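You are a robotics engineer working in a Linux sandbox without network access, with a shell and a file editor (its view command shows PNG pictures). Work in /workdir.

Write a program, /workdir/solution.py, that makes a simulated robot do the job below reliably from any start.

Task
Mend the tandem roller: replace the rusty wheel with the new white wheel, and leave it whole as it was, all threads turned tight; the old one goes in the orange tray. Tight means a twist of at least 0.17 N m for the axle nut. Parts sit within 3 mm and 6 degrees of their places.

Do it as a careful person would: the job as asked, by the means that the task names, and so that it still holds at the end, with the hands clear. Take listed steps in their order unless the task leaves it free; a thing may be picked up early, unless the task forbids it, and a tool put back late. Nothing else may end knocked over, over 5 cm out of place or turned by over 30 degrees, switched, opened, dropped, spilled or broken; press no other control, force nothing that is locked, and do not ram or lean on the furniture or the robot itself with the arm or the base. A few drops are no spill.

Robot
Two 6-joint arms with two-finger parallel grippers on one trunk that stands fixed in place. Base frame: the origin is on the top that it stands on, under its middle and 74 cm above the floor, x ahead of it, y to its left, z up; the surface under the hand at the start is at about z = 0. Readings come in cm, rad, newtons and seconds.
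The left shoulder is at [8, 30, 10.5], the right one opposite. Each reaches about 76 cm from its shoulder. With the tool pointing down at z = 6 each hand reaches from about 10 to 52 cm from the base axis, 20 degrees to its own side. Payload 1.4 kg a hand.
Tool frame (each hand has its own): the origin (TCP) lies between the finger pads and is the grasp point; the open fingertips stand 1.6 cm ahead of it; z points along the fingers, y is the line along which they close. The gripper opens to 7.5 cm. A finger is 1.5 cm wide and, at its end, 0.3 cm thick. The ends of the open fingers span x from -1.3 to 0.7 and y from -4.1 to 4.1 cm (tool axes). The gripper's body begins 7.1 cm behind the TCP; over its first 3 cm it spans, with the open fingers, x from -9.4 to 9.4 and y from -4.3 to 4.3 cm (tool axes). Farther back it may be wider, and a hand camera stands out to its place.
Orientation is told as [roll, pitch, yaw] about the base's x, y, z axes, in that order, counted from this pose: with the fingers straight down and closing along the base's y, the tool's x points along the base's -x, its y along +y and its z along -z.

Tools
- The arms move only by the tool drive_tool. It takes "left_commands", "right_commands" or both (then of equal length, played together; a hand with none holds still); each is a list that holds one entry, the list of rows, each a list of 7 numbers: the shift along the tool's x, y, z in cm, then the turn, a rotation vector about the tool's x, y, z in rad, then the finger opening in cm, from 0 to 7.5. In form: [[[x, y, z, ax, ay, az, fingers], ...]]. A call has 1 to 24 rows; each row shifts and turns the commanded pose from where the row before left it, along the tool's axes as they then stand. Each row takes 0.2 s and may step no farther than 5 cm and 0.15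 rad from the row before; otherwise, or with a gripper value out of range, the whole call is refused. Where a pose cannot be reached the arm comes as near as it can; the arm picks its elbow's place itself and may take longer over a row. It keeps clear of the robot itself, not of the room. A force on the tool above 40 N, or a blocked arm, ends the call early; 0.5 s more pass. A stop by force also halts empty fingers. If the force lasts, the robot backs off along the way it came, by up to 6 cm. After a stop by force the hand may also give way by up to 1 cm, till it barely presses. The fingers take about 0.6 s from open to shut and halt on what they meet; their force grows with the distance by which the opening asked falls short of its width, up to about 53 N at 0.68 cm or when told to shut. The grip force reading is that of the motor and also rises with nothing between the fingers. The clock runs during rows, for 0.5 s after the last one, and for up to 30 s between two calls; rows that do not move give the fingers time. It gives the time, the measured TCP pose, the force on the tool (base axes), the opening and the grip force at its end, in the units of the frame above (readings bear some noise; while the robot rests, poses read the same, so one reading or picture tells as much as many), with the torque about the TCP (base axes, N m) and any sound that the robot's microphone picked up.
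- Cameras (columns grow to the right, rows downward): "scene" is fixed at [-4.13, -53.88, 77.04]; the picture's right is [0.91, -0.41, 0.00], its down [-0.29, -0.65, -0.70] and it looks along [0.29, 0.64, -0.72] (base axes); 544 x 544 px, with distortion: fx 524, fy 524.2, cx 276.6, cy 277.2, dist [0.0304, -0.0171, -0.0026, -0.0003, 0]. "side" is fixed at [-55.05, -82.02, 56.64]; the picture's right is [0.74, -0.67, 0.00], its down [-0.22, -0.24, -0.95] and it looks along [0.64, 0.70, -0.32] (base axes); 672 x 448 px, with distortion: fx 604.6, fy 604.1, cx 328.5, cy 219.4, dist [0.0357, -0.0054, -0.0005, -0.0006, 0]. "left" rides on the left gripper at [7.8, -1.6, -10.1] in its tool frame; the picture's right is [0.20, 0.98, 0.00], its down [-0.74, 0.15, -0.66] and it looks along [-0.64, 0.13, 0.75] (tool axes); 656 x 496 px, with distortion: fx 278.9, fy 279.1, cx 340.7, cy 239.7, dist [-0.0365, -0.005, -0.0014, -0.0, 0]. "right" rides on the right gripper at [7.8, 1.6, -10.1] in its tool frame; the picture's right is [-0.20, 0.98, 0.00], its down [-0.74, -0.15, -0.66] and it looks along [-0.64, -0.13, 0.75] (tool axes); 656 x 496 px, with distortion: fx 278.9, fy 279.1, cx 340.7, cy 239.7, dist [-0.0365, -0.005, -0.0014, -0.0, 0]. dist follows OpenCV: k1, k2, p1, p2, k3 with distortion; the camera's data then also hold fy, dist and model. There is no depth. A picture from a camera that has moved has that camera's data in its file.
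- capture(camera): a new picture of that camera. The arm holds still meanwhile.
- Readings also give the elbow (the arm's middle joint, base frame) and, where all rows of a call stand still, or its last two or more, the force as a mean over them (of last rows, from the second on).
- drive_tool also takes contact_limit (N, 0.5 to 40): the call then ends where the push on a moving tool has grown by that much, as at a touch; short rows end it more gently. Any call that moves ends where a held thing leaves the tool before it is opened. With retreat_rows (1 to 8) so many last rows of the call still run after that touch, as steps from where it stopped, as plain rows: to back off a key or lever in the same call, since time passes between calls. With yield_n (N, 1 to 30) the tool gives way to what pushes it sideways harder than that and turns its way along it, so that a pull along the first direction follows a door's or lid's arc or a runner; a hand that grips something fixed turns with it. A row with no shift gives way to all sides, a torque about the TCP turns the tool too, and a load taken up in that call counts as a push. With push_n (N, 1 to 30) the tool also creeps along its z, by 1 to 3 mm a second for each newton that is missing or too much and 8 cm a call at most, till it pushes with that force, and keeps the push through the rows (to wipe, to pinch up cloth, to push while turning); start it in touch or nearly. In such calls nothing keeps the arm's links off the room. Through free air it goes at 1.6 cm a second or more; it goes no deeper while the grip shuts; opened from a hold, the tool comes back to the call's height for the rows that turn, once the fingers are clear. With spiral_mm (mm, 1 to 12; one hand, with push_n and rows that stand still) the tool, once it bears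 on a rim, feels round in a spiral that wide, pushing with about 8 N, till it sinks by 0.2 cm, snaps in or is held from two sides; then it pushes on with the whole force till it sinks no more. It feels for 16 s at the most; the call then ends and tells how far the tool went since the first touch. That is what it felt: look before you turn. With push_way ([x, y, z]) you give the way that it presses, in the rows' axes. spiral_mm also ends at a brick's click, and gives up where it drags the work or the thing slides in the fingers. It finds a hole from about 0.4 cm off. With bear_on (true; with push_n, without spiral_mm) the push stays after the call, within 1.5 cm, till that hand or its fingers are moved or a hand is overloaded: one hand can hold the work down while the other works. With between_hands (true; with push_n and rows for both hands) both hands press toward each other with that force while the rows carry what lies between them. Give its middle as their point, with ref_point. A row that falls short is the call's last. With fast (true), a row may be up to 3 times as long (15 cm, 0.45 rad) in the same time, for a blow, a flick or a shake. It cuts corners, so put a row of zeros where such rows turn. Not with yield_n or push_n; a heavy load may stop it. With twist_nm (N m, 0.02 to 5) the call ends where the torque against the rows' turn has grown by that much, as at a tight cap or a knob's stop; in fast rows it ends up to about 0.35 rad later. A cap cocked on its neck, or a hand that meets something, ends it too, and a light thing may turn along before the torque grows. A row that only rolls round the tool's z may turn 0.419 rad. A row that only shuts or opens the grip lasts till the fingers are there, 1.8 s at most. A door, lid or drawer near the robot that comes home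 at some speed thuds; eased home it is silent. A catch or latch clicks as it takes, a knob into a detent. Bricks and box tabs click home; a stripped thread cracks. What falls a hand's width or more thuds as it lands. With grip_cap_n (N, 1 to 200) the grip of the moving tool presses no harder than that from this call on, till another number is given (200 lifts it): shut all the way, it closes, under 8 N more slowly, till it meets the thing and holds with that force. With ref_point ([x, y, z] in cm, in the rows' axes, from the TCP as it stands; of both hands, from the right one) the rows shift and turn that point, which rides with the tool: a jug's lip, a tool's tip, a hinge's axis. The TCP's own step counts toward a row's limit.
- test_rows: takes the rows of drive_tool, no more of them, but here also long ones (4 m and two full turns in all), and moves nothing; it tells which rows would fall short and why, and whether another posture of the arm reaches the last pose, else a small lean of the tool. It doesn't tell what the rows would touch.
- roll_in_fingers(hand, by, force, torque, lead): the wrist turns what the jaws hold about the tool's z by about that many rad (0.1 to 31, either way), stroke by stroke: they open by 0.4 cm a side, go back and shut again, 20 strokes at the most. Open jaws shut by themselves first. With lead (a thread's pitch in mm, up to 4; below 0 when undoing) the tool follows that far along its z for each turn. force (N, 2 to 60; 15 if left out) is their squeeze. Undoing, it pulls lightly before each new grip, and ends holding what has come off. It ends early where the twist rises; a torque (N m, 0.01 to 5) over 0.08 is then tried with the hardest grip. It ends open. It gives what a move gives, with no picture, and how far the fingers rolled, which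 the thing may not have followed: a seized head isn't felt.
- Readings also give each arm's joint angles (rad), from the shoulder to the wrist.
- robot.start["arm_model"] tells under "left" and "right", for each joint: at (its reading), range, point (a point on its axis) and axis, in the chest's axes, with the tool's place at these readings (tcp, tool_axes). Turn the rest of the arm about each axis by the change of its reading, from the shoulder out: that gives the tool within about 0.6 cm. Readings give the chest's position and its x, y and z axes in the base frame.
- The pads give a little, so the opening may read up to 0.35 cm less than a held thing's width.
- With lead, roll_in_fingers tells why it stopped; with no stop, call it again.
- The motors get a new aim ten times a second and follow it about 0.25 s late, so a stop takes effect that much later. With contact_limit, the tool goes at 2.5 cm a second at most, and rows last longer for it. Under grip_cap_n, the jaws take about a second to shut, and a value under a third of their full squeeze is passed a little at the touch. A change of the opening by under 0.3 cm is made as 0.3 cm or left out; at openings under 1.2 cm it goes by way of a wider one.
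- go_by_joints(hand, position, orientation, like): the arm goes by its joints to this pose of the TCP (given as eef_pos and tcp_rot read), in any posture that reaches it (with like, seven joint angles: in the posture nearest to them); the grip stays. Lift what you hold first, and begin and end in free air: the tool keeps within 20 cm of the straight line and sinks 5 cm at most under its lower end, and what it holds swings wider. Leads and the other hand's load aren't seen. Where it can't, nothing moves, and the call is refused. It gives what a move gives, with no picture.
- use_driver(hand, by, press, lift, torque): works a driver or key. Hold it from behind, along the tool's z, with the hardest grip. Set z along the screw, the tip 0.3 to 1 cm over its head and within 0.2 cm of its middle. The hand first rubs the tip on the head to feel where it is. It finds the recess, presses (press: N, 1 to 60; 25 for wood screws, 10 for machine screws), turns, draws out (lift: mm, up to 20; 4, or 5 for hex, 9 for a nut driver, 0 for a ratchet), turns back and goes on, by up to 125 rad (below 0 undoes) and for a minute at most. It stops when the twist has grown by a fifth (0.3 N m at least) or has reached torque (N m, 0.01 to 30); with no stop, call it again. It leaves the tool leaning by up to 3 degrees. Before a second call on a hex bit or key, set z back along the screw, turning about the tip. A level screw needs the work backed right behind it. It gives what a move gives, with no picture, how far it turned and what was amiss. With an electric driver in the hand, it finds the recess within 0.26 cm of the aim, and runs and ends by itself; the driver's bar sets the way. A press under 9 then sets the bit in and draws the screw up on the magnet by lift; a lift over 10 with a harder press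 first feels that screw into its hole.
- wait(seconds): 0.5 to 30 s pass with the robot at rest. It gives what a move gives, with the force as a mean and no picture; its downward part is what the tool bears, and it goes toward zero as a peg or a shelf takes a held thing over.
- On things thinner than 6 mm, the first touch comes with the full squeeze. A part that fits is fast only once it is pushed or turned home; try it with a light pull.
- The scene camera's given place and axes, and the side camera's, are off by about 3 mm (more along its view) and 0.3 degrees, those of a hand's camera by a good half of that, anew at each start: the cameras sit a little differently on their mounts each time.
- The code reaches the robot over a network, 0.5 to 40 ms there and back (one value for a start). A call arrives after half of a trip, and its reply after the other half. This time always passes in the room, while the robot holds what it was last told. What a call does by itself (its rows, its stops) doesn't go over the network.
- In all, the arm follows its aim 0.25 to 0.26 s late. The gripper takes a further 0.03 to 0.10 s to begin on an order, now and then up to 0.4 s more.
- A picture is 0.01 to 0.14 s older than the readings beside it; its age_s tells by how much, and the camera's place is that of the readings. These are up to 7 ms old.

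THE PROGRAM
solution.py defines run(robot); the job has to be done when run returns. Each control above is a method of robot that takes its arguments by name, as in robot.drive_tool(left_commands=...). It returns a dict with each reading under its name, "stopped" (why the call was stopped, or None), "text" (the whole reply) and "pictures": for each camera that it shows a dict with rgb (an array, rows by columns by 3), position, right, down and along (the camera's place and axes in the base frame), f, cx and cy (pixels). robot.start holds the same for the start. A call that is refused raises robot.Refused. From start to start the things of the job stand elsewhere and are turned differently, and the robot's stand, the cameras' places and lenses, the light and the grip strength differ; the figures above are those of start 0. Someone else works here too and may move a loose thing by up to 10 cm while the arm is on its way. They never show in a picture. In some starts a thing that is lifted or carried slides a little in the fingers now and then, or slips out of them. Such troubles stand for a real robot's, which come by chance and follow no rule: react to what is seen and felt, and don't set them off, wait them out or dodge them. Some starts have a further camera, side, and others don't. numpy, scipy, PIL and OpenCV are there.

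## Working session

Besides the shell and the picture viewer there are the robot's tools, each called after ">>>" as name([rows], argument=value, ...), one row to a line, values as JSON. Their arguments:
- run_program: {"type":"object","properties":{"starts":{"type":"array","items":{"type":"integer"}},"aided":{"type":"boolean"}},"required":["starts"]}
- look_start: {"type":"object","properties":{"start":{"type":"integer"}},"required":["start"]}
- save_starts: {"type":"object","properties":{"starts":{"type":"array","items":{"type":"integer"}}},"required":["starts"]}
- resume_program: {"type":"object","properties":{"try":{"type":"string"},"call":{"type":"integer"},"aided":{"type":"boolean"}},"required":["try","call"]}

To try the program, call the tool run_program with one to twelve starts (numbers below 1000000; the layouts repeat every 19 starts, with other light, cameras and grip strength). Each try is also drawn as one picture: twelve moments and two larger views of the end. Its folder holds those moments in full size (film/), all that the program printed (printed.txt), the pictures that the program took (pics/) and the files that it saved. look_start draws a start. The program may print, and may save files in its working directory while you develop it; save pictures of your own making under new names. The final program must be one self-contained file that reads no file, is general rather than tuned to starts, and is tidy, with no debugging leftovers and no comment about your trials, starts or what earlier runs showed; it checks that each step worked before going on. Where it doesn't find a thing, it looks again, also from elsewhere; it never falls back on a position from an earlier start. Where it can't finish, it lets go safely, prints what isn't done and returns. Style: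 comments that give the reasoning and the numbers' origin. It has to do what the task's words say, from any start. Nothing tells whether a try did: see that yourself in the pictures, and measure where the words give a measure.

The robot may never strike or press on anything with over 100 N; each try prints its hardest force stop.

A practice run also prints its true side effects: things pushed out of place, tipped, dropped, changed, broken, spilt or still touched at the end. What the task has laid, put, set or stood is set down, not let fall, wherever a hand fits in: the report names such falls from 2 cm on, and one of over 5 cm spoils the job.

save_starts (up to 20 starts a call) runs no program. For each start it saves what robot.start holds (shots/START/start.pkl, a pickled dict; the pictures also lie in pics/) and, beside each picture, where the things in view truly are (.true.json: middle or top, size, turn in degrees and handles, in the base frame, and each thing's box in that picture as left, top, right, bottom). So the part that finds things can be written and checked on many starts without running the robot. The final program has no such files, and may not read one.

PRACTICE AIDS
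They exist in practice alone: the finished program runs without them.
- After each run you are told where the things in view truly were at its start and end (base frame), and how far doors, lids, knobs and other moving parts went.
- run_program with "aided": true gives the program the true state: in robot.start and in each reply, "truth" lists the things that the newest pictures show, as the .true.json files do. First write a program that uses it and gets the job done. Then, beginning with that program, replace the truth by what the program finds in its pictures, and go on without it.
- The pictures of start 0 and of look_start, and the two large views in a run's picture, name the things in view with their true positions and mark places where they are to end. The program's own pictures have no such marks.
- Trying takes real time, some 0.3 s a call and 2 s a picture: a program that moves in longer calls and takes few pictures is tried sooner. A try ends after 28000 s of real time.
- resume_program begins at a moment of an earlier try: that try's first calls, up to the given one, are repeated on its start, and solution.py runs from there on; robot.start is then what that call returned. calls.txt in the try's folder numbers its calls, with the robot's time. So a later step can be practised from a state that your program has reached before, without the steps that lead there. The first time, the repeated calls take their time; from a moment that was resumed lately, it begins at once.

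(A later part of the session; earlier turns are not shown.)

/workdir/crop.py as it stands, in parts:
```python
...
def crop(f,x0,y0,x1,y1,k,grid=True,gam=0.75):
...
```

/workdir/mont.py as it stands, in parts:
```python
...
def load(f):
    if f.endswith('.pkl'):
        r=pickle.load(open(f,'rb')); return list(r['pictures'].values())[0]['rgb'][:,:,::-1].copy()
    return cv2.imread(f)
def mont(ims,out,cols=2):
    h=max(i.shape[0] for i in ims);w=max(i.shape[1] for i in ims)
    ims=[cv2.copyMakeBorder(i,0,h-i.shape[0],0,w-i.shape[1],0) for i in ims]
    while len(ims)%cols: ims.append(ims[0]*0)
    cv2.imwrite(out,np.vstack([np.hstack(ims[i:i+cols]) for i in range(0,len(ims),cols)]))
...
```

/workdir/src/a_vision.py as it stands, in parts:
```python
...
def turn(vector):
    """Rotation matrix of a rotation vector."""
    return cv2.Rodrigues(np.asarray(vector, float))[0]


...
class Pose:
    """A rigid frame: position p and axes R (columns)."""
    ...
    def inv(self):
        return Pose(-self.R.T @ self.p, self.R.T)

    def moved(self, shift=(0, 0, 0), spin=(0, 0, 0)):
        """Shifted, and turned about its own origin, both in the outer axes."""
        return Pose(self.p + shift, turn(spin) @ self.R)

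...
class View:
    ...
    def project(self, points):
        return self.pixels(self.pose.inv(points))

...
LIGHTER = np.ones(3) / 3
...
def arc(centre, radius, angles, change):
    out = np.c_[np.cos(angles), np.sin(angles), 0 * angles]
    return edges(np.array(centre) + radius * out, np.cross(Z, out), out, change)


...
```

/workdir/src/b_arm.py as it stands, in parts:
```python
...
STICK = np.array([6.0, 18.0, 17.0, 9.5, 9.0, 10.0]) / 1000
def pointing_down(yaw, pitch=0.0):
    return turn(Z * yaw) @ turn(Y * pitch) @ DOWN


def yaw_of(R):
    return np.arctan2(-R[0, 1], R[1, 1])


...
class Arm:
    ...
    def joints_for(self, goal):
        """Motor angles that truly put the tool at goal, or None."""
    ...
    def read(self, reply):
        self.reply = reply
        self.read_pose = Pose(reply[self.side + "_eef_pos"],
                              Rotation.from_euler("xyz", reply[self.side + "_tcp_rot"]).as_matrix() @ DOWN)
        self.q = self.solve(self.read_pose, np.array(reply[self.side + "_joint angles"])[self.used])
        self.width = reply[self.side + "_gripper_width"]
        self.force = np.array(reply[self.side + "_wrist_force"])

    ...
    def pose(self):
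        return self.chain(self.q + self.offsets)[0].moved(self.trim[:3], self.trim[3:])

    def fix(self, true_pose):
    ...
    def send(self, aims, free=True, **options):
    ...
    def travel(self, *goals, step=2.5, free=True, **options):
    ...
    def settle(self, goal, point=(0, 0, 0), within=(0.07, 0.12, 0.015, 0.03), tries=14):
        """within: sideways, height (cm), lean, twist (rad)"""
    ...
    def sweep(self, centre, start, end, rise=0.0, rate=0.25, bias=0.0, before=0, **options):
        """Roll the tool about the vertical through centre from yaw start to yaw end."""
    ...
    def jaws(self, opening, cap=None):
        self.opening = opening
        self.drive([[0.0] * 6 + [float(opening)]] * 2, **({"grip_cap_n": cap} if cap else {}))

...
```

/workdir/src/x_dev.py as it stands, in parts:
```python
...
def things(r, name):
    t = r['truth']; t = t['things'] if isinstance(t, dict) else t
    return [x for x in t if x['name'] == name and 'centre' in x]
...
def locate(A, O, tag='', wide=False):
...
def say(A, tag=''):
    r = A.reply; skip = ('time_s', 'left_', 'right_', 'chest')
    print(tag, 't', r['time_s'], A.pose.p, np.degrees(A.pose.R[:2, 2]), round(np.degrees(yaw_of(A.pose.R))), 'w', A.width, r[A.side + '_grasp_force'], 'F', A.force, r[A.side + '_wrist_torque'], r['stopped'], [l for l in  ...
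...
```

```bash
cd /workdir && cat mont.py crop.py; ls runs/009_start0 runs/009_start0/film | head -80; cat shots/0/pics/000_scene.true.json | python3 -c "
import json,sys
for t in json.load(sys.stdin)['things']: print(t)"
```

```text
import sys,pickle,cv2,numpy as np
def load(f):
    if f.endswith('.pkl'):
        r=pickle.load(open(f,'rb')); return list(r['pictures'].values())[0]['rgb'][:,:,::-1].copy()
    return cv2.imread(f)
def mont(ims,out,cols=2):
    h=max(i.shape[0] for i in ims);w=max(i.shape[1] for i in ims)
    ims=[cv2.copyMakeBorder(i,0,h-i.shape[0],0,w-i.shape[1],0) for i in ims]
    while len(ims)%cols: ims.append(ims[0]*0)
    cv2.imwrite(out,np.vstack([np.hstack(ims[i:i+cols]) for i in range(0,len(ims),cols)]))
if __name__=='__main__':
    ims=[]
    for f in sys.argv[3:]:
        im=load(f); cv2.putText(im,f.split('/')[-1],(5,im.shape[0]-8),0,0.6,(0,255,255),2); ims.append(im)
    mont(ims,sys.argv[1],int(sys.argv[2]))
import sys,cv2
from mont import *
def crop(f,x0,y0,x1,y1,k,grid=True,gam=0.75):
    im=load(f) if isinstance(f,str) else f
    im=((im[y0:y1,x0:x1]/255.)**gam*255).astype('uint8')
    im=cv2.resize(im,None,fx=k,fy=k,interpolation=cv2.INTER_CUBIC)
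    if grid:
        for x in range((x0+19)//20*20,x1,20):
            X=int((x-x0+.5)*k); cv2.line(im,(X,0),(X,8),(0,255,255),1); cv2.putText(im,str(x),(X-12,20),0,0.4,(0,255,255),1)
        for y in range((y0+19)//20*20,y1,20):
            Y=int((y-y0+.5)*k); cv2.line(im,(0,Y),(8,Y),(0,255,255),1); cv2.putText(im,str(y),(10,Y+4),0,0.4,(0,255,255),1)
    return im
runs/009_start0:
001_a.pkl
002_b.pkl
003_t.pkl
004_t.pkl
005_t.pkl
006_t.pkl
007_t.pkl
008_t.pkl
009_t.pkl
010_t.pkl
011_t.pkl
012_t.pkl
013_t.pkl
014_up.pkl
015_away.pkl
calls.txt
film
film.png
pics
printed.txt
solution.py

runs/009_start0/film:
00_0s.png
01_11s.png
02_27s.png
03_41s.png
04_55s.png
05_73s.png
06_84s.png
07_104s.png
08_116s.png
09_132s.png
10_158s.png
11_176s.png
{'name': 'white wheel', 'centre': [32.8, 4.6, 2.4], 'size': [4.8, 4.8, 1.6], 'yaw': -90.0, 'tilt': 0, 'foot_top_z': [1.6, 3.2], 'box': [315, 286, 330, 306]}
{'name': 'white wheel', 'centre': [18.0, 23.2, 0.8], 'size': [4.8, 4.8, 1.6], 'yaw': -49.0, 'tilt': 0, 'foot_top_z': [0.0, 1.6], 'box': [210, 250, 234, 271]}
{'name': 'side plate', 'centre': [33.5, 1.0, 4.1], 'size': [17.0, 4.2, 1.6], 'yaw': -90.0, 'tilt': 0, 'foot_top_z': [3.3, 4.9], 'box': [310, 269, 361, 338]}
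{'name': 'axle nut', 'centre': [32.8, 4.6, 4.2], 'size': [2.4, 2.4, 1.3], 'yaw': -90.0, 'tilt': 0, 'foot_top_z': [3.6, 4.9], 'box': [322, 280, 335, 293]}
{'name': 'axle nut', 'centre': [32.8, -2.6, 4.2], 'size': [2.4, 2.4, 1.3], 'yaw': -90.0, 'tilt': 0, 'foot_top_z': [3.6, 4.9], 'box': [340, 306, 354, 319]}
{'name': 'rusty wheel', 'centre': [32.8, -2.6, 2.4], 'size': [4.8, 4.8, 1.6], 'yaw': -90.0, 'tilt': 0, 'foot_top_z': [1.6, 3.2], 'box': [332, 312, 349, 332]}
{'name': 'orange tray', 'top': [32.8, -22.5, 0.4], 'size': [11.0, 14.0], 'yaw': -90.0}
{'name': 'orange tray', 'centre': [32.8, -22.5, 1.5], 'size': [12.0, 15.0, 3.0], 'yaw': -90.0, 'tilt': 0, 'foot_top_z': [0.0, 3.0], 'box': [368, 384, 469, 463]}
{'name': 'plate gasket', 'centre': [35.8, -43.5, 2.0], 'size': [19.8, 4.8, 0.3], 'yaw': 0.0, 'tilt': 0, 'foot_top_z': [1.8, 2.1], 'box': [447, 483, 554, 554]}
{'name': 'parts board', 'centre': [33.8, -46.5, 0.9], 'size': [16.0, 29.0, 1.8], 'yaw': -90.0, 'tilt': 0, 'foot_top_z': [0.0, 1.8], 'box': [389, 462, 554, 554]}
{'name': 'plate nut', 'centre': [22.0, -40.7, 1.5], 'size': [2.4, 2.4, 1.3], 'yaw': -90.0, 'tilt': 0, 'foot_top_z': [0.8, 2.1], 'box': [408, 541, 427, 554]}
{'name': 'backplate', 'centre': [35.8, -50.7, 2.1], 'size': [19.4, 4.4, 0.6], 'yaw': 0.0, 'tilt': 0, 'foot_top_z': [1.8, 2.4]}
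{'name': 'plate nut', 'centre': [22.0, -46.3, 1.5], 'size': [2.4, 2.4, 1.3], 'yaw': -90.0, 'tilt': 0, 'foot_top_z': [0.8, 2.1]}
{'name': 'thumb turn', 'centre': [22.0, -52.1, 1.9], 'size': [3.0, 3.0, 2.1], 'yaw': -90.0, 'tilt': 0, 'foot_top_z': [0.8, 2.9]}
{'name': 'leaflet', 'centre': [59.7, 1.9, 13.3], 'size': [42.0, 19.3, 26.5], 'yaw': -90.0, 'tilt': 0, 'foot_top_z': [0.0, 26.5], 'box': [356, 99, 555, 354]}
{'name': 'door offcut', 'centre': [37.8, -69.0, 3.2], 'size': [21.0, 12.0, 6.3], 'yaw': -90.0, 'tilt': 0, 'foot_top_z': [0.0, 6.3]}
```

View /workdir/start0/pics/000_scene.png

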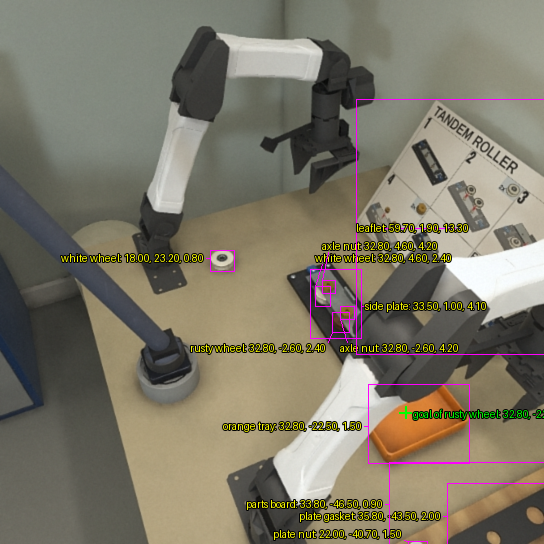

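```bash
cd /workdir && python3 mont.py tmp/m.png 2 runs/009_start0/002_b.pkl runs/009_start0/013_t.pkl runs/009_start0/014_up.pkl runs/009_start0/015_away.pkl; cat runs/009_start0/printed.txt | cut -c1-260 | tail -n 30
```

```text
[-0.01 -0.11  0.21 -0.01 -0.   -0.01] 0.895991013295454 6
turned t 82.0 [32.89  4.56  5.48] [ 0.03 -0.06] 56 w 2.24 52.3 F [ 2.2 -3.1  0.7] [-0.03, -0.12, -0.08] None []
pull 0.02 [-3.6  1.1 -6.4]
look t 67 1.0 corr [-0.01  0.02 -0.01] [ 0.06 -0.01  0.07] at [-0.01  3.6   5.49] tilt [-0.17 -0.01] w 2.24 [('axle n', [32.8, 4.6, 4.5], -175.0, 0), ('axle n', [32.8, -2.6, 4.2], -90.0, 0)]
[ 0.03 -0.09  0.21 -0.   -0.   -0.01] 0.20625677963179379 5
turned t 97.2 [32.81  4.52  5.68] [ 0.25 -0.29] 56 w 2.28 52.0 F [ 1.6 -2.7  1.5] [0.02, -0.33, -0.05] None []
pull 0.04 [-1.7  0.6 -7.6]
look t 67 1.0 corr [-0.01  0.04 -0.01] [ 0.04  0.15 -0.06] at [-0.04  3.56  5.71] tilt [ 0.07 -0.1 ] w 2.28 [('axle n', [32.8, 4.6, 4.6], 23.0, 0), ('axle n', [32.8, -2.6, 4.2], -90.0, 0)]
[-0.07 -0.14  0.11 -0.   -0.   -0.01] 0.9324256067628116 1
turned t 109.5 [32.82  4.52  5.6 ] [-0.09 -0.14] 56 w 2.24 52.0 F [ 3.  -3.5  0.8] [0.08, 0.04, -0.04] None []
pull 0.03 [-2.6  1.  -7.3]
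look t 68 1.0 corr [-0.01  0.    0.  ] [-0.02 -0.21  0.02] at [-0.09  3.5   5.63] tilt [-0.04 -0.07] w 2.24 [('axle n', [32.8, 4.6, 4.6], -138.0, 0), ('axle n', [32.8, -2.6, 4.2], -90.0, 0)]
[ 0.02 -0.04  0.18 -0.01 -0.   -0.01] 0.2979819764101963 6
turned t 125.6 [32.85  4.54  5.82] [-0.18 -0.09] 56 w 2.28 52.0 F [ 2.3 -2.3  0.6] [-0.19, -0.34, -0.11] None []
pull 0.02 [ -3.8   3.  -10. ]
look t 67 1.0 corr [0.03 0.03 0.02] [-0.06  0.1   0.09] at [-0.03  3.56  5.85] tilt [-0.51 -0.09] w 2.28 [('axle n', [32.8, 4.6, 4.7], 61.0, 0), ('axle n', [32.8, -2.6, 4.2], -90.0, 0)]
[-0.11  0.16 -0.08  0.01 -0.   -0.01] 0.8367685142765076 4
turned t 139.3 [32.94  4.67  5.91] [ 0.03 -0.21] 56 w 2.24 52.1 F [ 3.4 -2.8  0.4] [-0.1, -0.23, -0.04] None []
pull 0.02 [ -4.6   1.4 -10.3]
look t 67 1.0 corr [-0.05 -0.02 -0.03] [ 0.02  0.06 -0.16] at [0.02 3.65 5.91] tilt [-0.23 -0.07] w 2.24 [('axle n', [32.8, 4.6, 4.7], -102.0, 0), ('axle n', [32.8, -2.6, 4.2], -90.0, 0)]
[-0.12  0.22 -0.08  0.01  0.   -0.01] 0.39963991131523124 1
turned t 152.0 [32.88  4.59  5.95] [-0.44  0.13] 56 w 2.24 52.3 F [ 3.8 -2.2 -0.7] [-0.09, -0.15, -0.01] None []
pull 0.05 [ -6.9   3.5 -13. ]
look t 69 1.0 corr [ 0.06 -0.04  0.01] [-0.02 -0.09  0.07] at [-0.01  3.58  6.  ] tilt [-0.56  0.3 ] w 2.24 [('axle n', [32.8, 4.6, 4.8], 98.0, 0), ('axle n', [32.8, -2.6, 4.2], -90.0, 0)]
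[-0.11  0.22  0.04  0.   -0.   -0.  ] 0.30407125879113034 2
turned t 165.3 [32.96  4.58  5.89] [ 0.04 -0.03] 57 w 2.28 52.6 F [ 2.9 -2.3 -0.2] [0.0, -0.03, -0.08] None []
pull 0.56 [-0.4  0.6 -2.8]
look t 68 1.0 corr [-0.07  0.04  0.05] [0.13 0.05 0.02] at [0.23 3.44 6.5 ] tilt [ 0.23 -0.18] w 2.28 [('axle n', [33.1, 4.4, 5.4], -64.0, 0), ('axle n', [32.8, -2.6, 4.2], -90.0, 0)]
look up 71 1.0 corr [-0.04 -0.01 -0.05] [0.1  0.01 0.  ] at [0.52 3.22 7.37] tilt [ 0.67 -0.44] w 2.28 [('axle n', [33.3, 4.2, 6.3], -64.0, 1), ('axle n', [32.8, -2.6, 4.2], -90.0, 0)]
look away 112 0.87 corr [ 0.01 -0.11  0.07] [-0.48  0.05  0.16] at [-7.96  7.89  7.  ] tilt [ 0.05 -0.47] w 2.28 [('axle n', [24.8, 8.8, 5.9], 96.0, 1), ('axle n', [32.8, -2.6, 4.2], -90.0, 0)]
```

View /workdir/tmp/m.png

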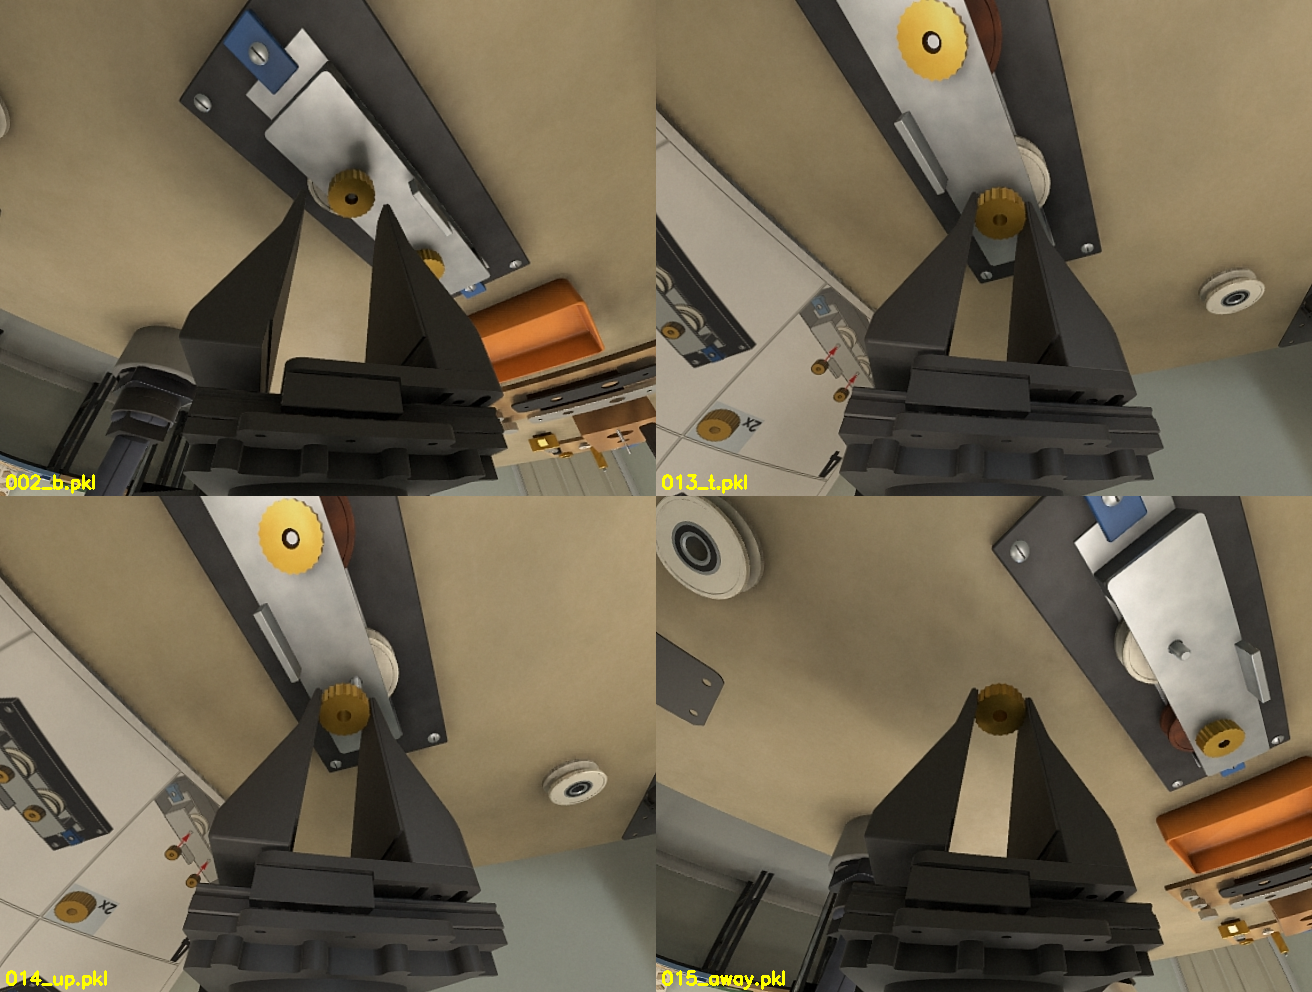

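```bash
cd /workdir && python3 -c "
from crop import *
a=crop('runs/009_start0/015_away.pkl',470,110,590,200,7)
b=crop('runs/009_start0/015_away.pkl',290,170,410,260,7)
c=crop('runs/009_start0/015_away.pkl',0,0,160,120,5)
d=crop('runs/009_start0/014_up.pkl',280,160,400,250,7)
mont([a,b,c,d],'tmp/m.png',2)
"; cat runs/009_start0/calls.txt | tail -n 12 | cut -c1-200; ls runs/003_start0
```

```text
123 158.4 s drive_tool
124 159.2 s drive_tool
125 159.9 s drive_tool
126 161.6 s drive_tool
127 165.3 s drive_tool
128 166.1 s drive_tool
129 166.1 s capture
130 167.3 s drive_tool
131 167.4 s capture
132 172.9 s drive_tool
133 175.8 s drive_tool
134 175.8 s capture
a.pkl
b.pkl
c.pkl
calls.txt
d.pkl
e.pkl
f.pkl
film
film.png
g.pkl
h.pkl
i.pkl
j.pkl
k.pkl
l.pkl
m.pkl
pics
printed.txt
s.pkl
solution.py
```

View /workdir/tmp/m.png

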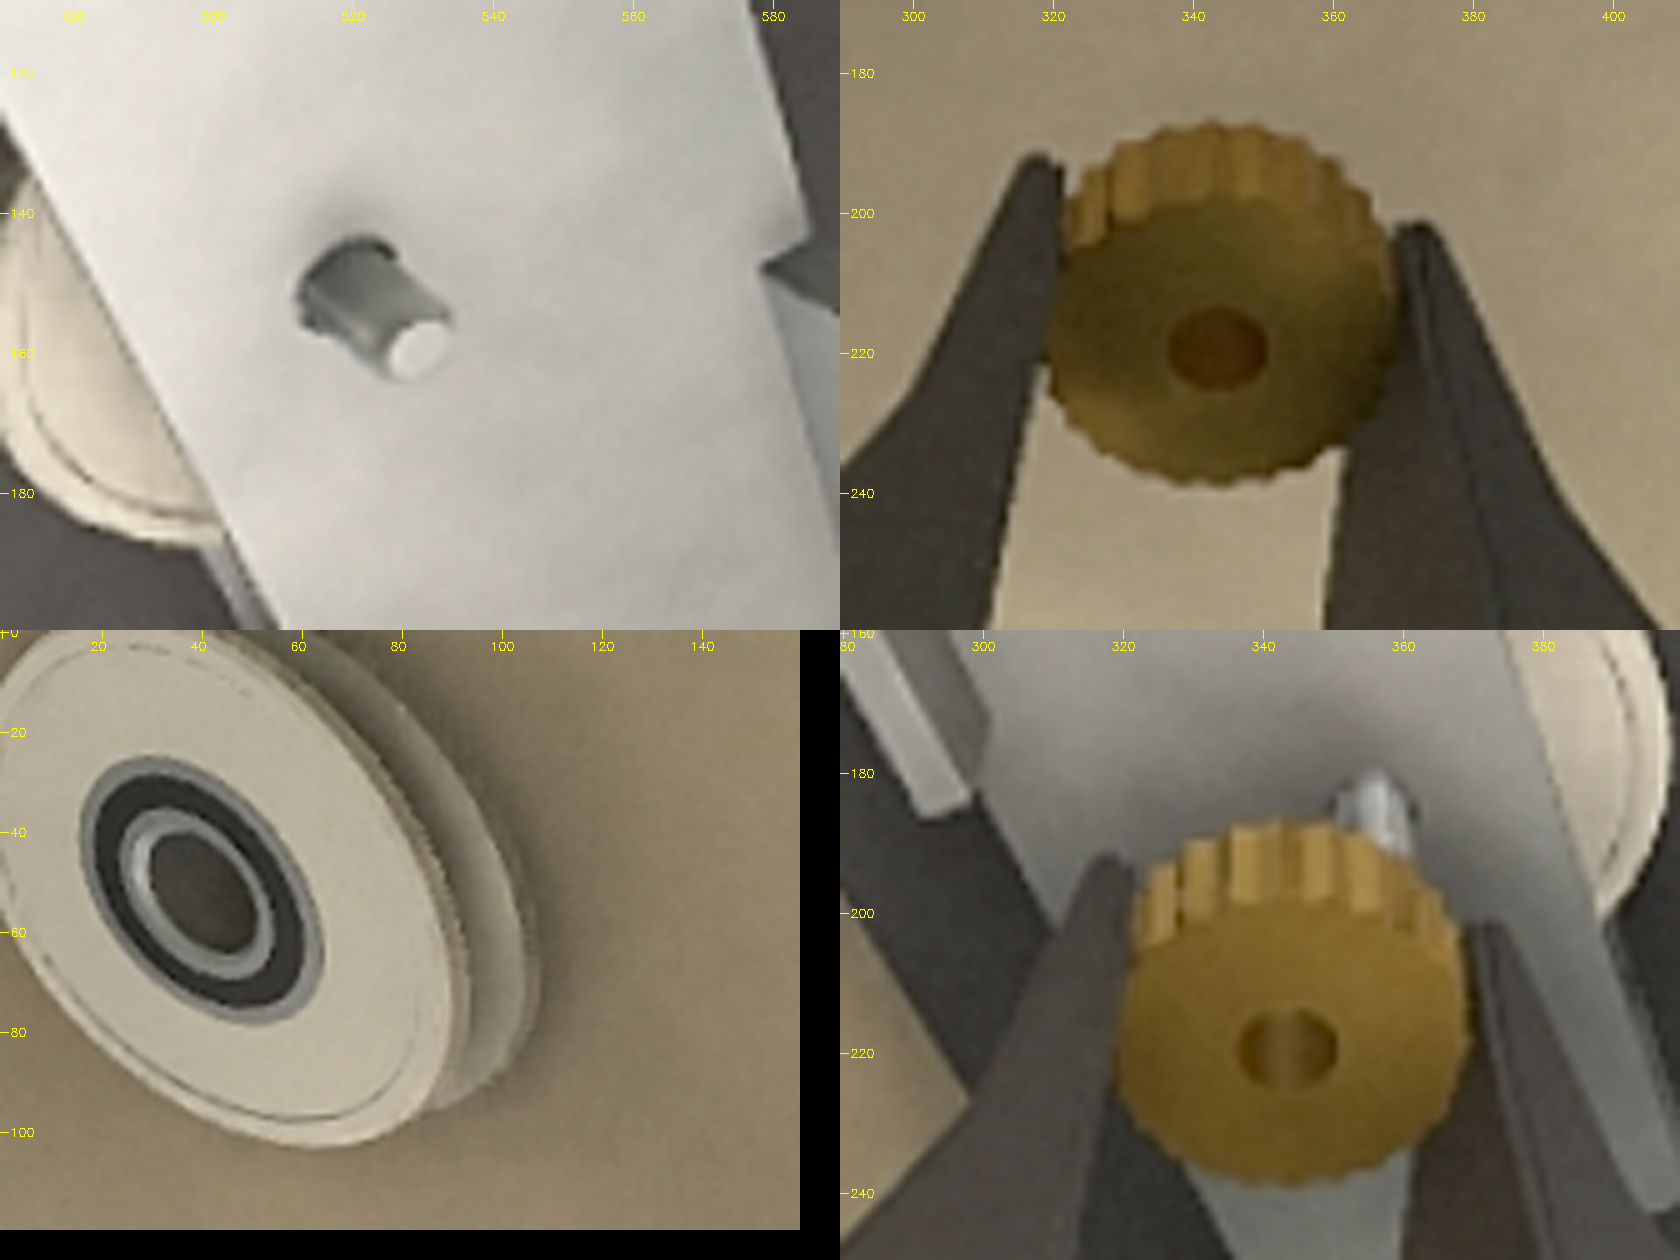

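```bash
cd /workdir && cat > dv.py <<'EOF'
import pickle,sys,glob
exec(open('/workdir/src/a_vision.py').read())
from crop import crop
from mont import mont,load
np.set_printoptions(linewidth=200,suppress=True,precision=3)
def getv(f):
    r=pickle.load(open(f,'rb')); v=View(r['pictures'][r['side']])
    v.mount=Pose(*r['mount']); v.tool=Pose(*r['pose']); v.pose=v.tool*v.mount; v.r=r
    if 'O' in r: v.O=Pose(*r['O'])
    return v
def ray(v,u,w):
    p=np.array([[[u,w]]],float)
    K=np.array([[v.f[0],0,v.c[0]],[0,v.f[1],v.c[1]],[0,0,1]])
    x=cv2.undistortPoints(p,K,v.dist)[0,0]
    return v.pose.R@np.r_[x,1]
def onz(v,u,w,z):
    d=ray(v,u,w); return v.pose.p+d*(z-v.pose.p[2])/d[2]
def overlay(v,curves,box,k,gam=0.75):
    x0,y0,x1,y1=box
    im=crop(np.ascontiguousarray(v.r['pictures'][v.r['side']]['rgb'][:,:,::-1]),x0,y0,x1,y1,k,gam=gam)
    for c in curves:
        for u,w in v.project(c): cv2.circle(im,(int((u-x0+.5)*k),int((w-y0+.5)*k)),1,(0,0,255),-1)
    return im
def circ(c,r,n=40):
    a=np.arange(n)*2*np.pi/n; return np.array(c)+r*np.c_[np.cos(a),np.sin(a),0*a]
EOF
python3 -c "
from dv import *
v=getv('runs/009_start0/015_away.pkl');O=v.O
for z in (4.4,4.5,4.6,4.7): print(z,O.inv(onz(v,529,159,z)))
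a=overlay(v,[O(circ((0,3.6,3.6),.3)),O(circ((0,3.6,3.6),.4)),O(circ((0,3.6,4.55),.2)),O(circ((0,3.6,4.4),.3))],(495,125,555,185),14)
c=onz(v,39,48,1.6);print(c)
b=overlay(v,[circ(c,r) for r in (.45,.6,1.,2.4)],(0,0,120,120),7)
mont([a,b],'tmp/m.png',2)
"
```

```text
4.4 [0.065 3.495 4.4  ]
4.5 [0.04  3.579 4.5  ]
4.6 [0.015 3.663 4.6  ]
4.7 [-0.011  3.747  4.7  ]
[18.211 23.329  1.6  ]
```

View /workdir/tmp/m.png

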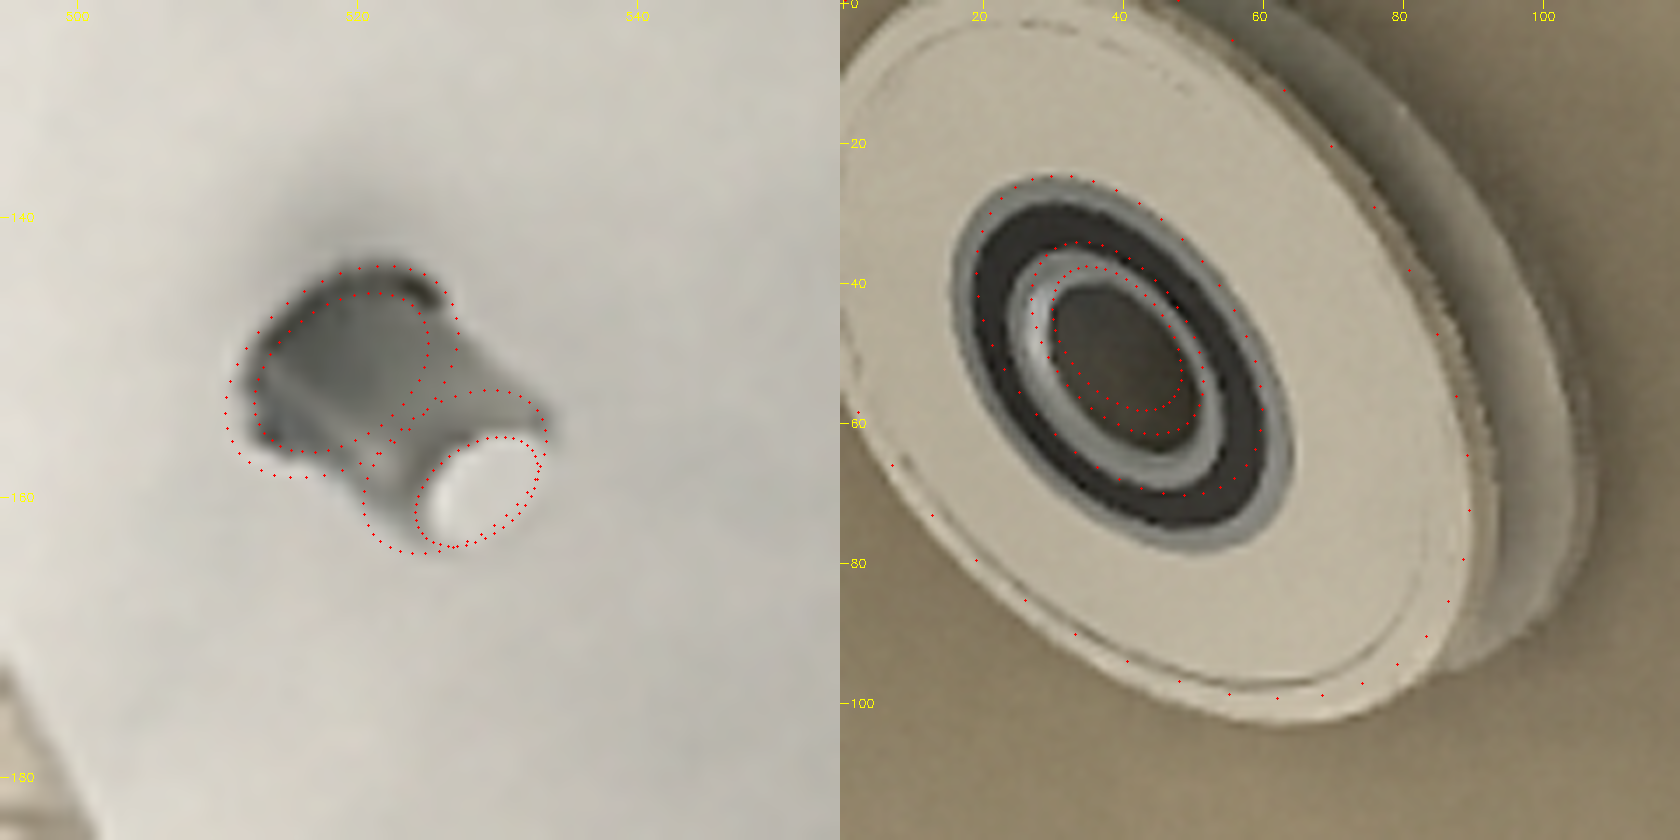

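```bash
cd /workdir && cat > tmp/run.py <<'EOF'
def run(robot):
    import os
    print(os.getcwd(), os.path.exists('/workdir/shots/0/start.pkl'), os.listdir('.')[:20], list(robot.start.keys()), __name__)
    r=robot.capture(camera='left')
    for t in (r['truth']['things'] if isinstance(r['truth'],dict) else r['truth']):
        if 'nut' in t['name']: print(t)
    print(type(r['truth']), r['truth'].keys() if isinstance(r['truth'],dict) else '')
EOF
cat src/a_vision.py src/b_arm.py src/x_dev.py tmp/run.py > solution.py
```

```text
(no output)
```

>>> resume_program(try="009_start0", call=133, aided=true)

```text
start 0: the program ran to its end; ended at 176 s after 1 calls; force stops 0; side effects: td nut0 is still touched; picture: runs/010_start0/film.png
truly, at the start (base frame, cm): white wheel middle [32.8, 4.6, 2.4], turned -90.0 degrees; white wheel middle [18.0, 23.2, 0.8], turned -49.0 degrees; side plate middle [33.5, 1.0, 4.1], turned -90.0 degrees; axle nut middle [32.8, 4.6, 4.2], turned -90.0 degrees; axle nut middle [32.8, -2.6, 4.2], turned -90.0 degrees; rusty wheel middle [32.8, -2.6, 2.4], turned -90.0 degrees; orange tray top [32.8, -22.5, 0.4], turned -90.0 degrees; orange tray middle [32.8, -22.5, 1.5], turned -90.0 degrees; plate gasket middle [35.8, -43.5, 2.0], turned 0.0 degrees; parts board middle [33.8, -46.5, 0.9], turned -90.0 degrees; plate nut middle [22.0, -40.7, 1.5], turned -90.0 degrees; backplate middle [35.8, -50.7, 2.1], turned 0.0 degrees; plate nut middle [22.0, -46.3, 1.5], turned -90.0 degrees; thumb turn middle [22.0, -52.1, 1.9], turned -90.0 degrees; leaflet middle [59.7, 1.9, 13.3], turned -90.0 degrees; door offcut middle [37.8, -69.0, 3.2], turned -90.0 degrees
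truly, at the end (base frame, cm): white wheel middle [32.8, 4.6, 2.4], turned -90.0 degrees; white wheel middle [18.0, 23.2, 0.8], turned -49.0 degrees; side plate middle [33.5, 1.0, 4.1], turned -90.0 degrees; axle nut middle [24.8, 8.8, 5.9], turned 96.0 degrees; axle nut middle [32.8, -2.6, 4.2], turned -90.0 degrees; rusty wheel middle [32.8, -2.6, 2.4], turned -90.0 degrees; orange tray top [32.8, -22.5, 0.4], turned -90.0 degrees; orange tray middle [32.8, -22.5, 1.5], turned -90.0 degrees; plate gasket middle [35.8, -43.5, 2.0], turned 0.0 degrees; parts board middle [33.8, -46.5, 0.9], turned -90.0 degrees; plate nut middle [22.0, -40.7, 1.5], turned -90.0 degrees; backplate middle [35.8, -50.7, 2.1], turned 0.0 degrees; plate nut middle [22.0, -46.3, 1.5], turned -90.0 degrees; thumb turn middle [22.0, -52.1, 1.9], turned -90.0 degrees; leaflet middle [59.7, 1.9, 13.3], turned -90.0 degrees; door offcut middle [37.8, -69.0, 3.2], turned -90.0 degrees
/workdir/runs/010_start0 True ['.link', 'solution.py', 'printed.txt'] ['stopped', 'text', 'time_s', 'left_eef_pos', 'left_tcp_rot', 'left_wrist_force', 'left_wrist_torque', 'left_gripper_width', 'left_grasp_force', 'left_joint angles', 'left_elbow', 'right_eef_pos', 'right_tcp_rot', 'right_wrist_force', 'right_wrist_torque', 'right_gripper_width', 'right_grasp_force', 'right_joint angles', 'right_elbow', "left joints allow a turn about the tool's z of", 'chest position', 'chest axes', 'truth', 'pictures', 'arm_model'] <run_path>
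{'name': 'axle nut', 'centre': [24.8, 8.8, 5.9], 'size': [2.4, 2.4, 1.3], 'yaw': 96.0, 'tilt': 1, 'foot_top_z': [5.3, 6.6]}
{'name': 'axle nut', 'centre': [32.8, -2.6, 4.2], 'size': [2.4, 2.4, 1.3], 'yaw': -90.0, 'tilt': 0, 'foot_top_z': [3.6, 4.9]}
{'name': 'plate nut', 'centre': [22.0, -40.7, 1.5], 'size': [2.4, 2.4, 1.3], 'yaw': -90.0, 'tilt': 0, 'foot_top_z': [0.8, 2.1]}
{'name': 'plate nut', 'centre': [22.0, -46.3, 1.5], 'size': [2.4, 2.4, 1.3], 'yaw': -90.0, 'tilt': 0, 'foot_top_z': [0.8, 2.1]}
<class 'list'>
```

```bash
cd /workdir && cat > tmp/run.py <<'EOF'
def nut_in_hand(A,v,guess):
    def outline(eye):
        a=np.linspace(0,2*np.pi,40,endpoint=False)
        return np.vstack([arc((0,0,.65),.3,a[::2],LIGHTER)])
    return None
def orbit(A,centre,by,rise,rate=0.25,tail=(),head=(),**o):
    here=A.pose; n=int(abs(by)/rate)+1
    path=[A.joints_for(Pose(centre+turn(Z*s*by)@(here.p-centre)+Z*s*rise,turn(Z*s*by)@here.R)) for s in np.arange(n+1)/n]
    aims,lead=[],np.clip(A.aim-A.q,-STICK,STICK)
    for k,(a,b) in enumerate(zip(path,path[1:])):
        lead=np.clip(lead+6*(b-a),-STICK,STICK)
        aims.append(b+lead+(k<n-1)*(b-a)*(0,0,0,.3,.3,.3))
    return A.send(aims+aims[-1:],free=False,**o)
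def run(robot):
    s=pickle.load(open('/workdir/runs/009_start0/015_away.pkl','rb'))
    O=Pose(*s['O']);A=Arm(robot,'left');A.opening=1.5
    A.mount=Pose(*s['mount'])
    for f in ('001_a','002_b','013_t','015_away'):
        t=pickle.load(open(f'/workdir/runs/009_start0/{f}.pkl','rb'))
    A.fix(Pose(*s['pose']))
    a,b=np.radians([-43-100,-43+100]);R=pointing_down(a)
    A.travel(Pose(O([0,3.6,7.5]),R)); locate(A,O,'a')
    R=pointing_down(b)
    A.travel(Pose(O([0,3.6,7.2]),R)); v=locate(A,O,'b')
    n=[t for t in things(v.reply,'axle nut') if t['centre'][2]>5][0]
    held=A.pose.inv(n['centre']);print('held',held)
    held=np.array([held[0],0,held[2]])
    def at(z): return Pose(O([0,3.6,z+.65])-R@held,R)
    print(A.settle(at(4.8),held,within=(.04,.1,.012,.05)),A.ntry); locate(A,O,'c')
    A.travel(at(4.1),step=.25); say(A,'down'); locate(A,O,'d')
    A.send([A.aim+A.joints_for(A.pose.moved([0,0,-.2]))-A.q],free=False); say(A,'down'); locate(A,O,'e')
    c=O([0,3.6,0])
    for k in range(9):
        z=A.pose.p[2]
        orbit(A,c,a-yaw_of(A.pose.R),-.06-(.2 if k==0 else 0),fast=True); say(A,'turned');locate(A,O,'t')
        A.jaws(3.7); A.sweep(O([0,3.6,6.0-.055*k]),a,b);say(A,'back')
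        A.jaws(1.5)
EOF
cat src/a_vision.py src/b_arm.py src/x_dev.py tmp/run.py > solution.py
```

```text
(no output)
```

>>> resume_program(try="009_start0", call=133, aided=true)

```text
start 0: the program ran to its end; ended at 290 s after 69 calls; force stops 0; side effects: td nut0 is still touched; picture: runs/011_start0/film.png
truly, at the start (base frame, cm): white wheel middle [32.8, 4.6, 2.4], turned -90.0 degrees; white wheel middle [18.0, 23.2, 0.8], turned -49.0 degrees; side plate middle [33.5, 1.0, 4.1], turned -90.0 degrees; axle nut middle [32.8, 4.6, 4.2], turned -90.0 degrees; axle nut middle [32.8, -2.6, 4.2], turned -90.0 degrees; rusty wheel middle [32.8, -2.6, 2.4], turned -90.0 degrees; orange tray top [32.8, -22.5, 0.4], turned -90.0 degrees; orange tray middle [32.8, -22.5, 1.5], turned -90.0 degrees; plate gasket middle [35.8, -43.5, 2.0], turned 0.0 degrees; parts board middle [33.8, -46.5, 0.9], turned -90.0 degrees; plate nut middle [22.0, -40.7, 1.5], turned -90.0 degrees; backplate middle [35.8, -50.7, 2.1], turned 0.0 degrees; plate nut middle [22.0, -46.3, 1.5], turned -90.0 degrees; thumb turn middle [22.0, -52.1, 1.9], turned -90.0 degrees; leaflet middle [59.7, 1.9, 13.3], turned -90.0 degrees; door offcut middle [37.8, -69.0, 3.2], turned -90.0 degrees
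truly, at the end (base frame, cm): white wheel middle [32.8, 4.6, 2.4], turned -90.0 degrees; white wheel middle [18.0, 23.2, 0.8], turned -49.0 degrees; side plate middle [33.5, 1.0, 4.1], turned -90.0 degrees; axle nut middle [32.8, 4.6, 4.4], turned -50.0 degrees; axle nut middle [32.8, -2.6, 4.2], turned -90.0 degrees; rusty wheel middle [32.8, -2.6, 2.4], turned -90.0 degrees; orange tray top [32.8, -22.5, 0.4], turned -90.0 degrees; orange tray middle [32.8, -22.5, 1.5], turned -90.0 degrees; plate gasket middle [35.8, -43.5, 2.0], turned 0.0 degrees; parts board middle [33.8, -46.5, 0.9], turned -90.0 degrees; plate nut middle [22.0, -40.7, 1.5], turned -90.0 degrees; backplate middle [35.8, -50.7, 2.1], turned 0.0 degrees; leaflet middle [59.7, 1.9, 13.3], turned -90.0 degrees; plate nut middle [22.0, -46.3, 1.5], turned -90.0 degrees; thumb turn middle [22.0, -52.1, 1.9], turned -90.0 degrees; door offcut middle [37.8, -69.0, 3.2], turned -90.0 degrees
.1] 57 w 3.67 0.1 F [ 3.1 -2.6  0. ] [0.03, 0.03, -0.03] None []
turned t 232.7 [33.1   4.81  5.89] [0.83 0.47] -142 w 2.28 43.4 F [ 3.2 -2.7  1. ] [-0.19, -0.12, 0.04] None []
look t 119 0.89 corr [-0.04 -0.01 -0.01] [-0.12  0.16  0.14] at [0.26 3.8  5.89] tilt [0.67 0.35] w 2.28 [('axle n', [32.8, 4.6, 4.6], -137.0, 0), ('axle n', [32.8, -2.6, 4.2], -90.0, 0)]
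back t 237.5 [32.94  4.67  5.73] [0.1  0.18] 57 w 3.67 0.1 F [ 4.  -3.3 -1.1] [0.05, 0.02, -0.04] None []
turned t 242.7 [32.76  4.53  5.76] [ 0.21 -0.02] -141 w 2.21 52.3 F [ 2.6 -1.1  1.2] [-0.21, -0.2, 0.09] None []
look t 118 0.89 corr [0.01 0.03 0.  ] [ 0.06 -0.12 -0.09] at [-0.03  3.57  5.76] tilt [0.34 0.04] w 2.21 [('axle n', [32.8, 4.6, 4.6], 25.0, 0), ('axle n', [32.8, -2.6, 4.2], -90.0, 0)]
back t 247.5 [32.83  4.56  5.66] [-0.32  0.02] 57 w 3.71 0.1 F [ 3.2 -3.4  0.7] [0.07, -0.01, -0.08] None []
turned t 252.9 [32.9   4.73  5.7 ] [1.02 0.3 ] -142 w 2.28 52.6 F [ 3.  -3.   1.4] [-0.23, -0.2, 0.07] None []
look t 116 0.89 corr [ 0.03 -0.03 -0.  ] [0.02 0.   0.03] at [0.13 3.7  5.69] tilt [1.02 0.32] w 2.28 [('axle n', [32.8, 4.6, 4.5], -174.0, 0), ('axle n', [32.8, -2.6, 4.2], -90.0, 0)]
back t 257.5 [32.83  4.53  5.67] [-0.11  0.05] 57 w 3.67 0.1 F [ 3.1 -2.1 -0.1] [0.06, 0.02, -0.04] None []
turned t 262.9 [32.96  4.71  5.68] [0.94 0.25] -142 w 2.24 52.7 F [ 3.5 -2.6  1.3] [-0.11, -0.11, 0.06] None []
look t 117 0.89 corr [-0.05 -0.03 -0.01] [-0.02  0.1  -0.1 ] at [0.1  3.68 5.67] tilt [0.84 0.23] w 2.24 [('axle n', [32.8, 4.6, 4.5], -12.0, 0), ('axle n', [32.8, -2.6, 4.2], -90.0, 0)]
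back t 268.1 [32.89  4.57  5.55] [0.07 0.06] 57 w 3.74 0.1 F [ 4.1 -2.9  0.7] [0.08, 0.0, -0.05] None []
turned t 273.4 [32.78  4.57  5.55] [ 0.5  -0.27] -142 w 2.24 52.5 F [ 4.  -1.1  1.6] [-0.16, 0.06, 0.04] None []
look t 118 0.9 corr [0.03 0.04 0.01] [-0.   -0.02  0.15] at [0.01 3.61 5.57] tilt [ 0.51 -0.27] w 2.24 [('axle n', [32.8, 4.6, 4.4], 148.0, 0), ('axle n', [32.8, -2.6, 4.2], -90.0, 0)]
back t 278.6 [32.78  4.49  5.48] [-0.2   0.03] 57 w 3.74 0.1 F [ 3.8 -2.7  0.4] [0.07, 0.01, -0.04] None []
turned t 284.0 [33.    4.75  5.54] [0.83 0.15] -141 w 2.28 52.4 F [ 2.2 -1.7  1.7] [-0.28, -0.11, 0.07] None []
look t 116 0.89 corr [-0.03 -0.01 -0.03] [-0.11  0.13 -0.06] at [0.17 3.74 5.51] tilt [0.71 0.04] w 2.28 [('axle n', [32.8, 4.6, 4.4], -51.0, 0), ('axle n', [32.8, -2.6, 4.2], -90.0, 0)]
back t 288.8 [32.82  4.56  5.37] [-0.02  0.4 ] 57 w 3.67 0.1 F [ 4.1 -4.  -0.3] [0.08, 0.02, -0.03] None []
```

```bash
cd /workdir; head -n 20 runs/011_start0/printed.txt | cut -c1-220; tail -n 12 runs/011_start0/calls.txt
```

```text
look a 121 0.86 corr [-0.07 -0.05 -0.08] [-0.21 -0.02 -0.24] at [0.01 3.5  7.75] tilt [ 1.   -0.75] w 2.28 [('axle n', [32.8, 4.5, 6.7], 95.0, 1), ('axle n', [32.8, -2.6, 4.2], -90.0, 0)]
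look b 70 1.0 corr [-0.04  0.21  0.02] [ 0.68  0.12 -0.14] at [-0.13  3.89  7.  ] tilt [-0.22  1.38] w 2.28 [('axle n', [32.7, 4.9, 5.9], -65.0, 2), ('axle n', [32.8, -2.6, 4.2], -90.0, 0)]
held [-0.   -0.04  1.1 ]
1.6562226783313152 14
look c 69 1.0 corr [ 0.06 -0.    0.05] [-0.2  -0.1   0.19] at [0.06 3.55 6.61] tilt [-0.33  0.85] w 2.28 [('axle n', [32.9, 4.6, 5.5], -66.0, 1), ('axle n', [32.8, -2.6, 4.2], -90.0, 0)]
down t 198.2 [32.83  4.61  5.98] [0.01 0.24] 57 w 2.28 52.8 F [ 4.3 -3.5  1.9] [0.25, 0.14, -0.09] None []
look d 68 1.0 corr [-0.04 -0.01 -0.05] [ 0.21  0.17 -0.15] at [-0.01  3.6   5.94] tilt [-0.16  0.45] w 2.28 [('axle n', [32.8, 4.6, 4.8], -64.0, 0), ('axle n', [32.8, -2.6, 4.2], -90.0, 0)]
down t 199.1 [32.8   4.6   5.93] [-0.16  0.45] 57 w 2.28 52.6 F [ 3.4 -2.4  2.1] [0.24, 0.12, -0.06] None []
look e 68 1.0 corr [-0.01 -0.    0.01] [-0.01  0.01  0.01] at [-0.01  3.59  5.94] tilt [-0.17  0.45] w 2.28 [('axle n', [32.8, 4.6, 4.8], -64.0, 0), ('axle n', [32.8, -2.6, 4.2], -90.0, 0)]
turned t 202.7 [32.64  4.58  5.94] [-0.14 -0.56] -143 w 2.28 52.5 F [ 3.9 -3.2  1.9] [-0.04, 0.16, 0.08] None []
look t 117 0.9 corr [ 0.17  0.04 -0.08] [-0.42 -0.2   0.45] at [0.01 3.62 5.86] tilt [ 0.06 -0.97] w 2.28 [('axle n', [32.8, 4.6, 4.8], 97.0, 0), ('axle n', [32.8, -2.6, 4.2], -90.0, 0)]
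back t 208.0 [32.69  4.52  6.01] [-0.26 -0.43] 56 w 3.67 0.0 F [ 3.5 -2.9  0.9] [0.01, 0.0, -0.02] None []
turned t 213.2 [33.03  4.77  6.04] [0.99 0.51] -142 w 2.24 52.0 F [ 2.9 -2.5  0.5] [-0.23, -0.12, 0.07] None []
look t 123 0.9 corr [-0.02 -0.01 -0.02] [0.06 0.1  0.06] at [0.21 3.76 6.02] tilt [0.89 0.57] w 2.24 [('axle n', [32.8, 4.6, 4.7], -99.0, 0), ('axle n', [32.8, -2.6, 4.2], -90.0, 0)]
back t 218.0 [32.89  4.55  5.88] [0.11 0.14] 56 w 3.74 0.0 F [ 4.  -3.2  0.7] [0.07, 0.01, -0.04] None []
turned t 222.7 [32.81  4.64  5.89] [ 0.48 -0.28] -142 w 2.24 52.6 F [ 3.3 -2.6  2. ] [-0.01, 0.0, 0.11] None []
look t 118 0.89 corr [0.05 0.01 0.01] [ 0.07 -0.17 -0.14] at [0.06 3.65 5.89] tilt [ 0.64 -0.21] w 2.24 [('axle n', [32.8, 4.6, 4.7], 61.0, 0), ('axle n', [32.8, -2.6, 4.2], -90.0, 0)]
back t 228.0 [32.69  4.45  5.88] [-0.2 -0.1] 57 w 3.67 0.1 F [ 3.1 -2.6  0. ] [0.03, 0.03, -0.03] None []
turned t 232.7 [33.1   4.81  5.89] [0.83 0.47] -142 w 2.28 43.4 F [ 3.2 -2.7  1. ] [-0.19, -0.12, 0.04] None []
look t 119 0.89 corr [-0.04 -0.01 -0.01] [-0.12  0.16  0.14] at [0.26 3.8  5.89] tilt [0.67 0.35] w 2.28 [('axle n', [32.8, 4.6, 4.6], -137.0, 0), ('axle n', [32.8, -2.6, 4.2], -90.0, 0)]
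191 268.1 s drive_tool
192 269.8 s drive_tool
193 273.4 s drive_tool
194 273.4 s capture
195 275.0 s drive_tool
196 278.6 s drive_tool
197 280.2 s drive_tool
198 284.0 s drive_tool
199 284.0 s capture
200 285.2 s drive_tool
201 288.8 s drive_tool
202 290.5 s drive_tool
```

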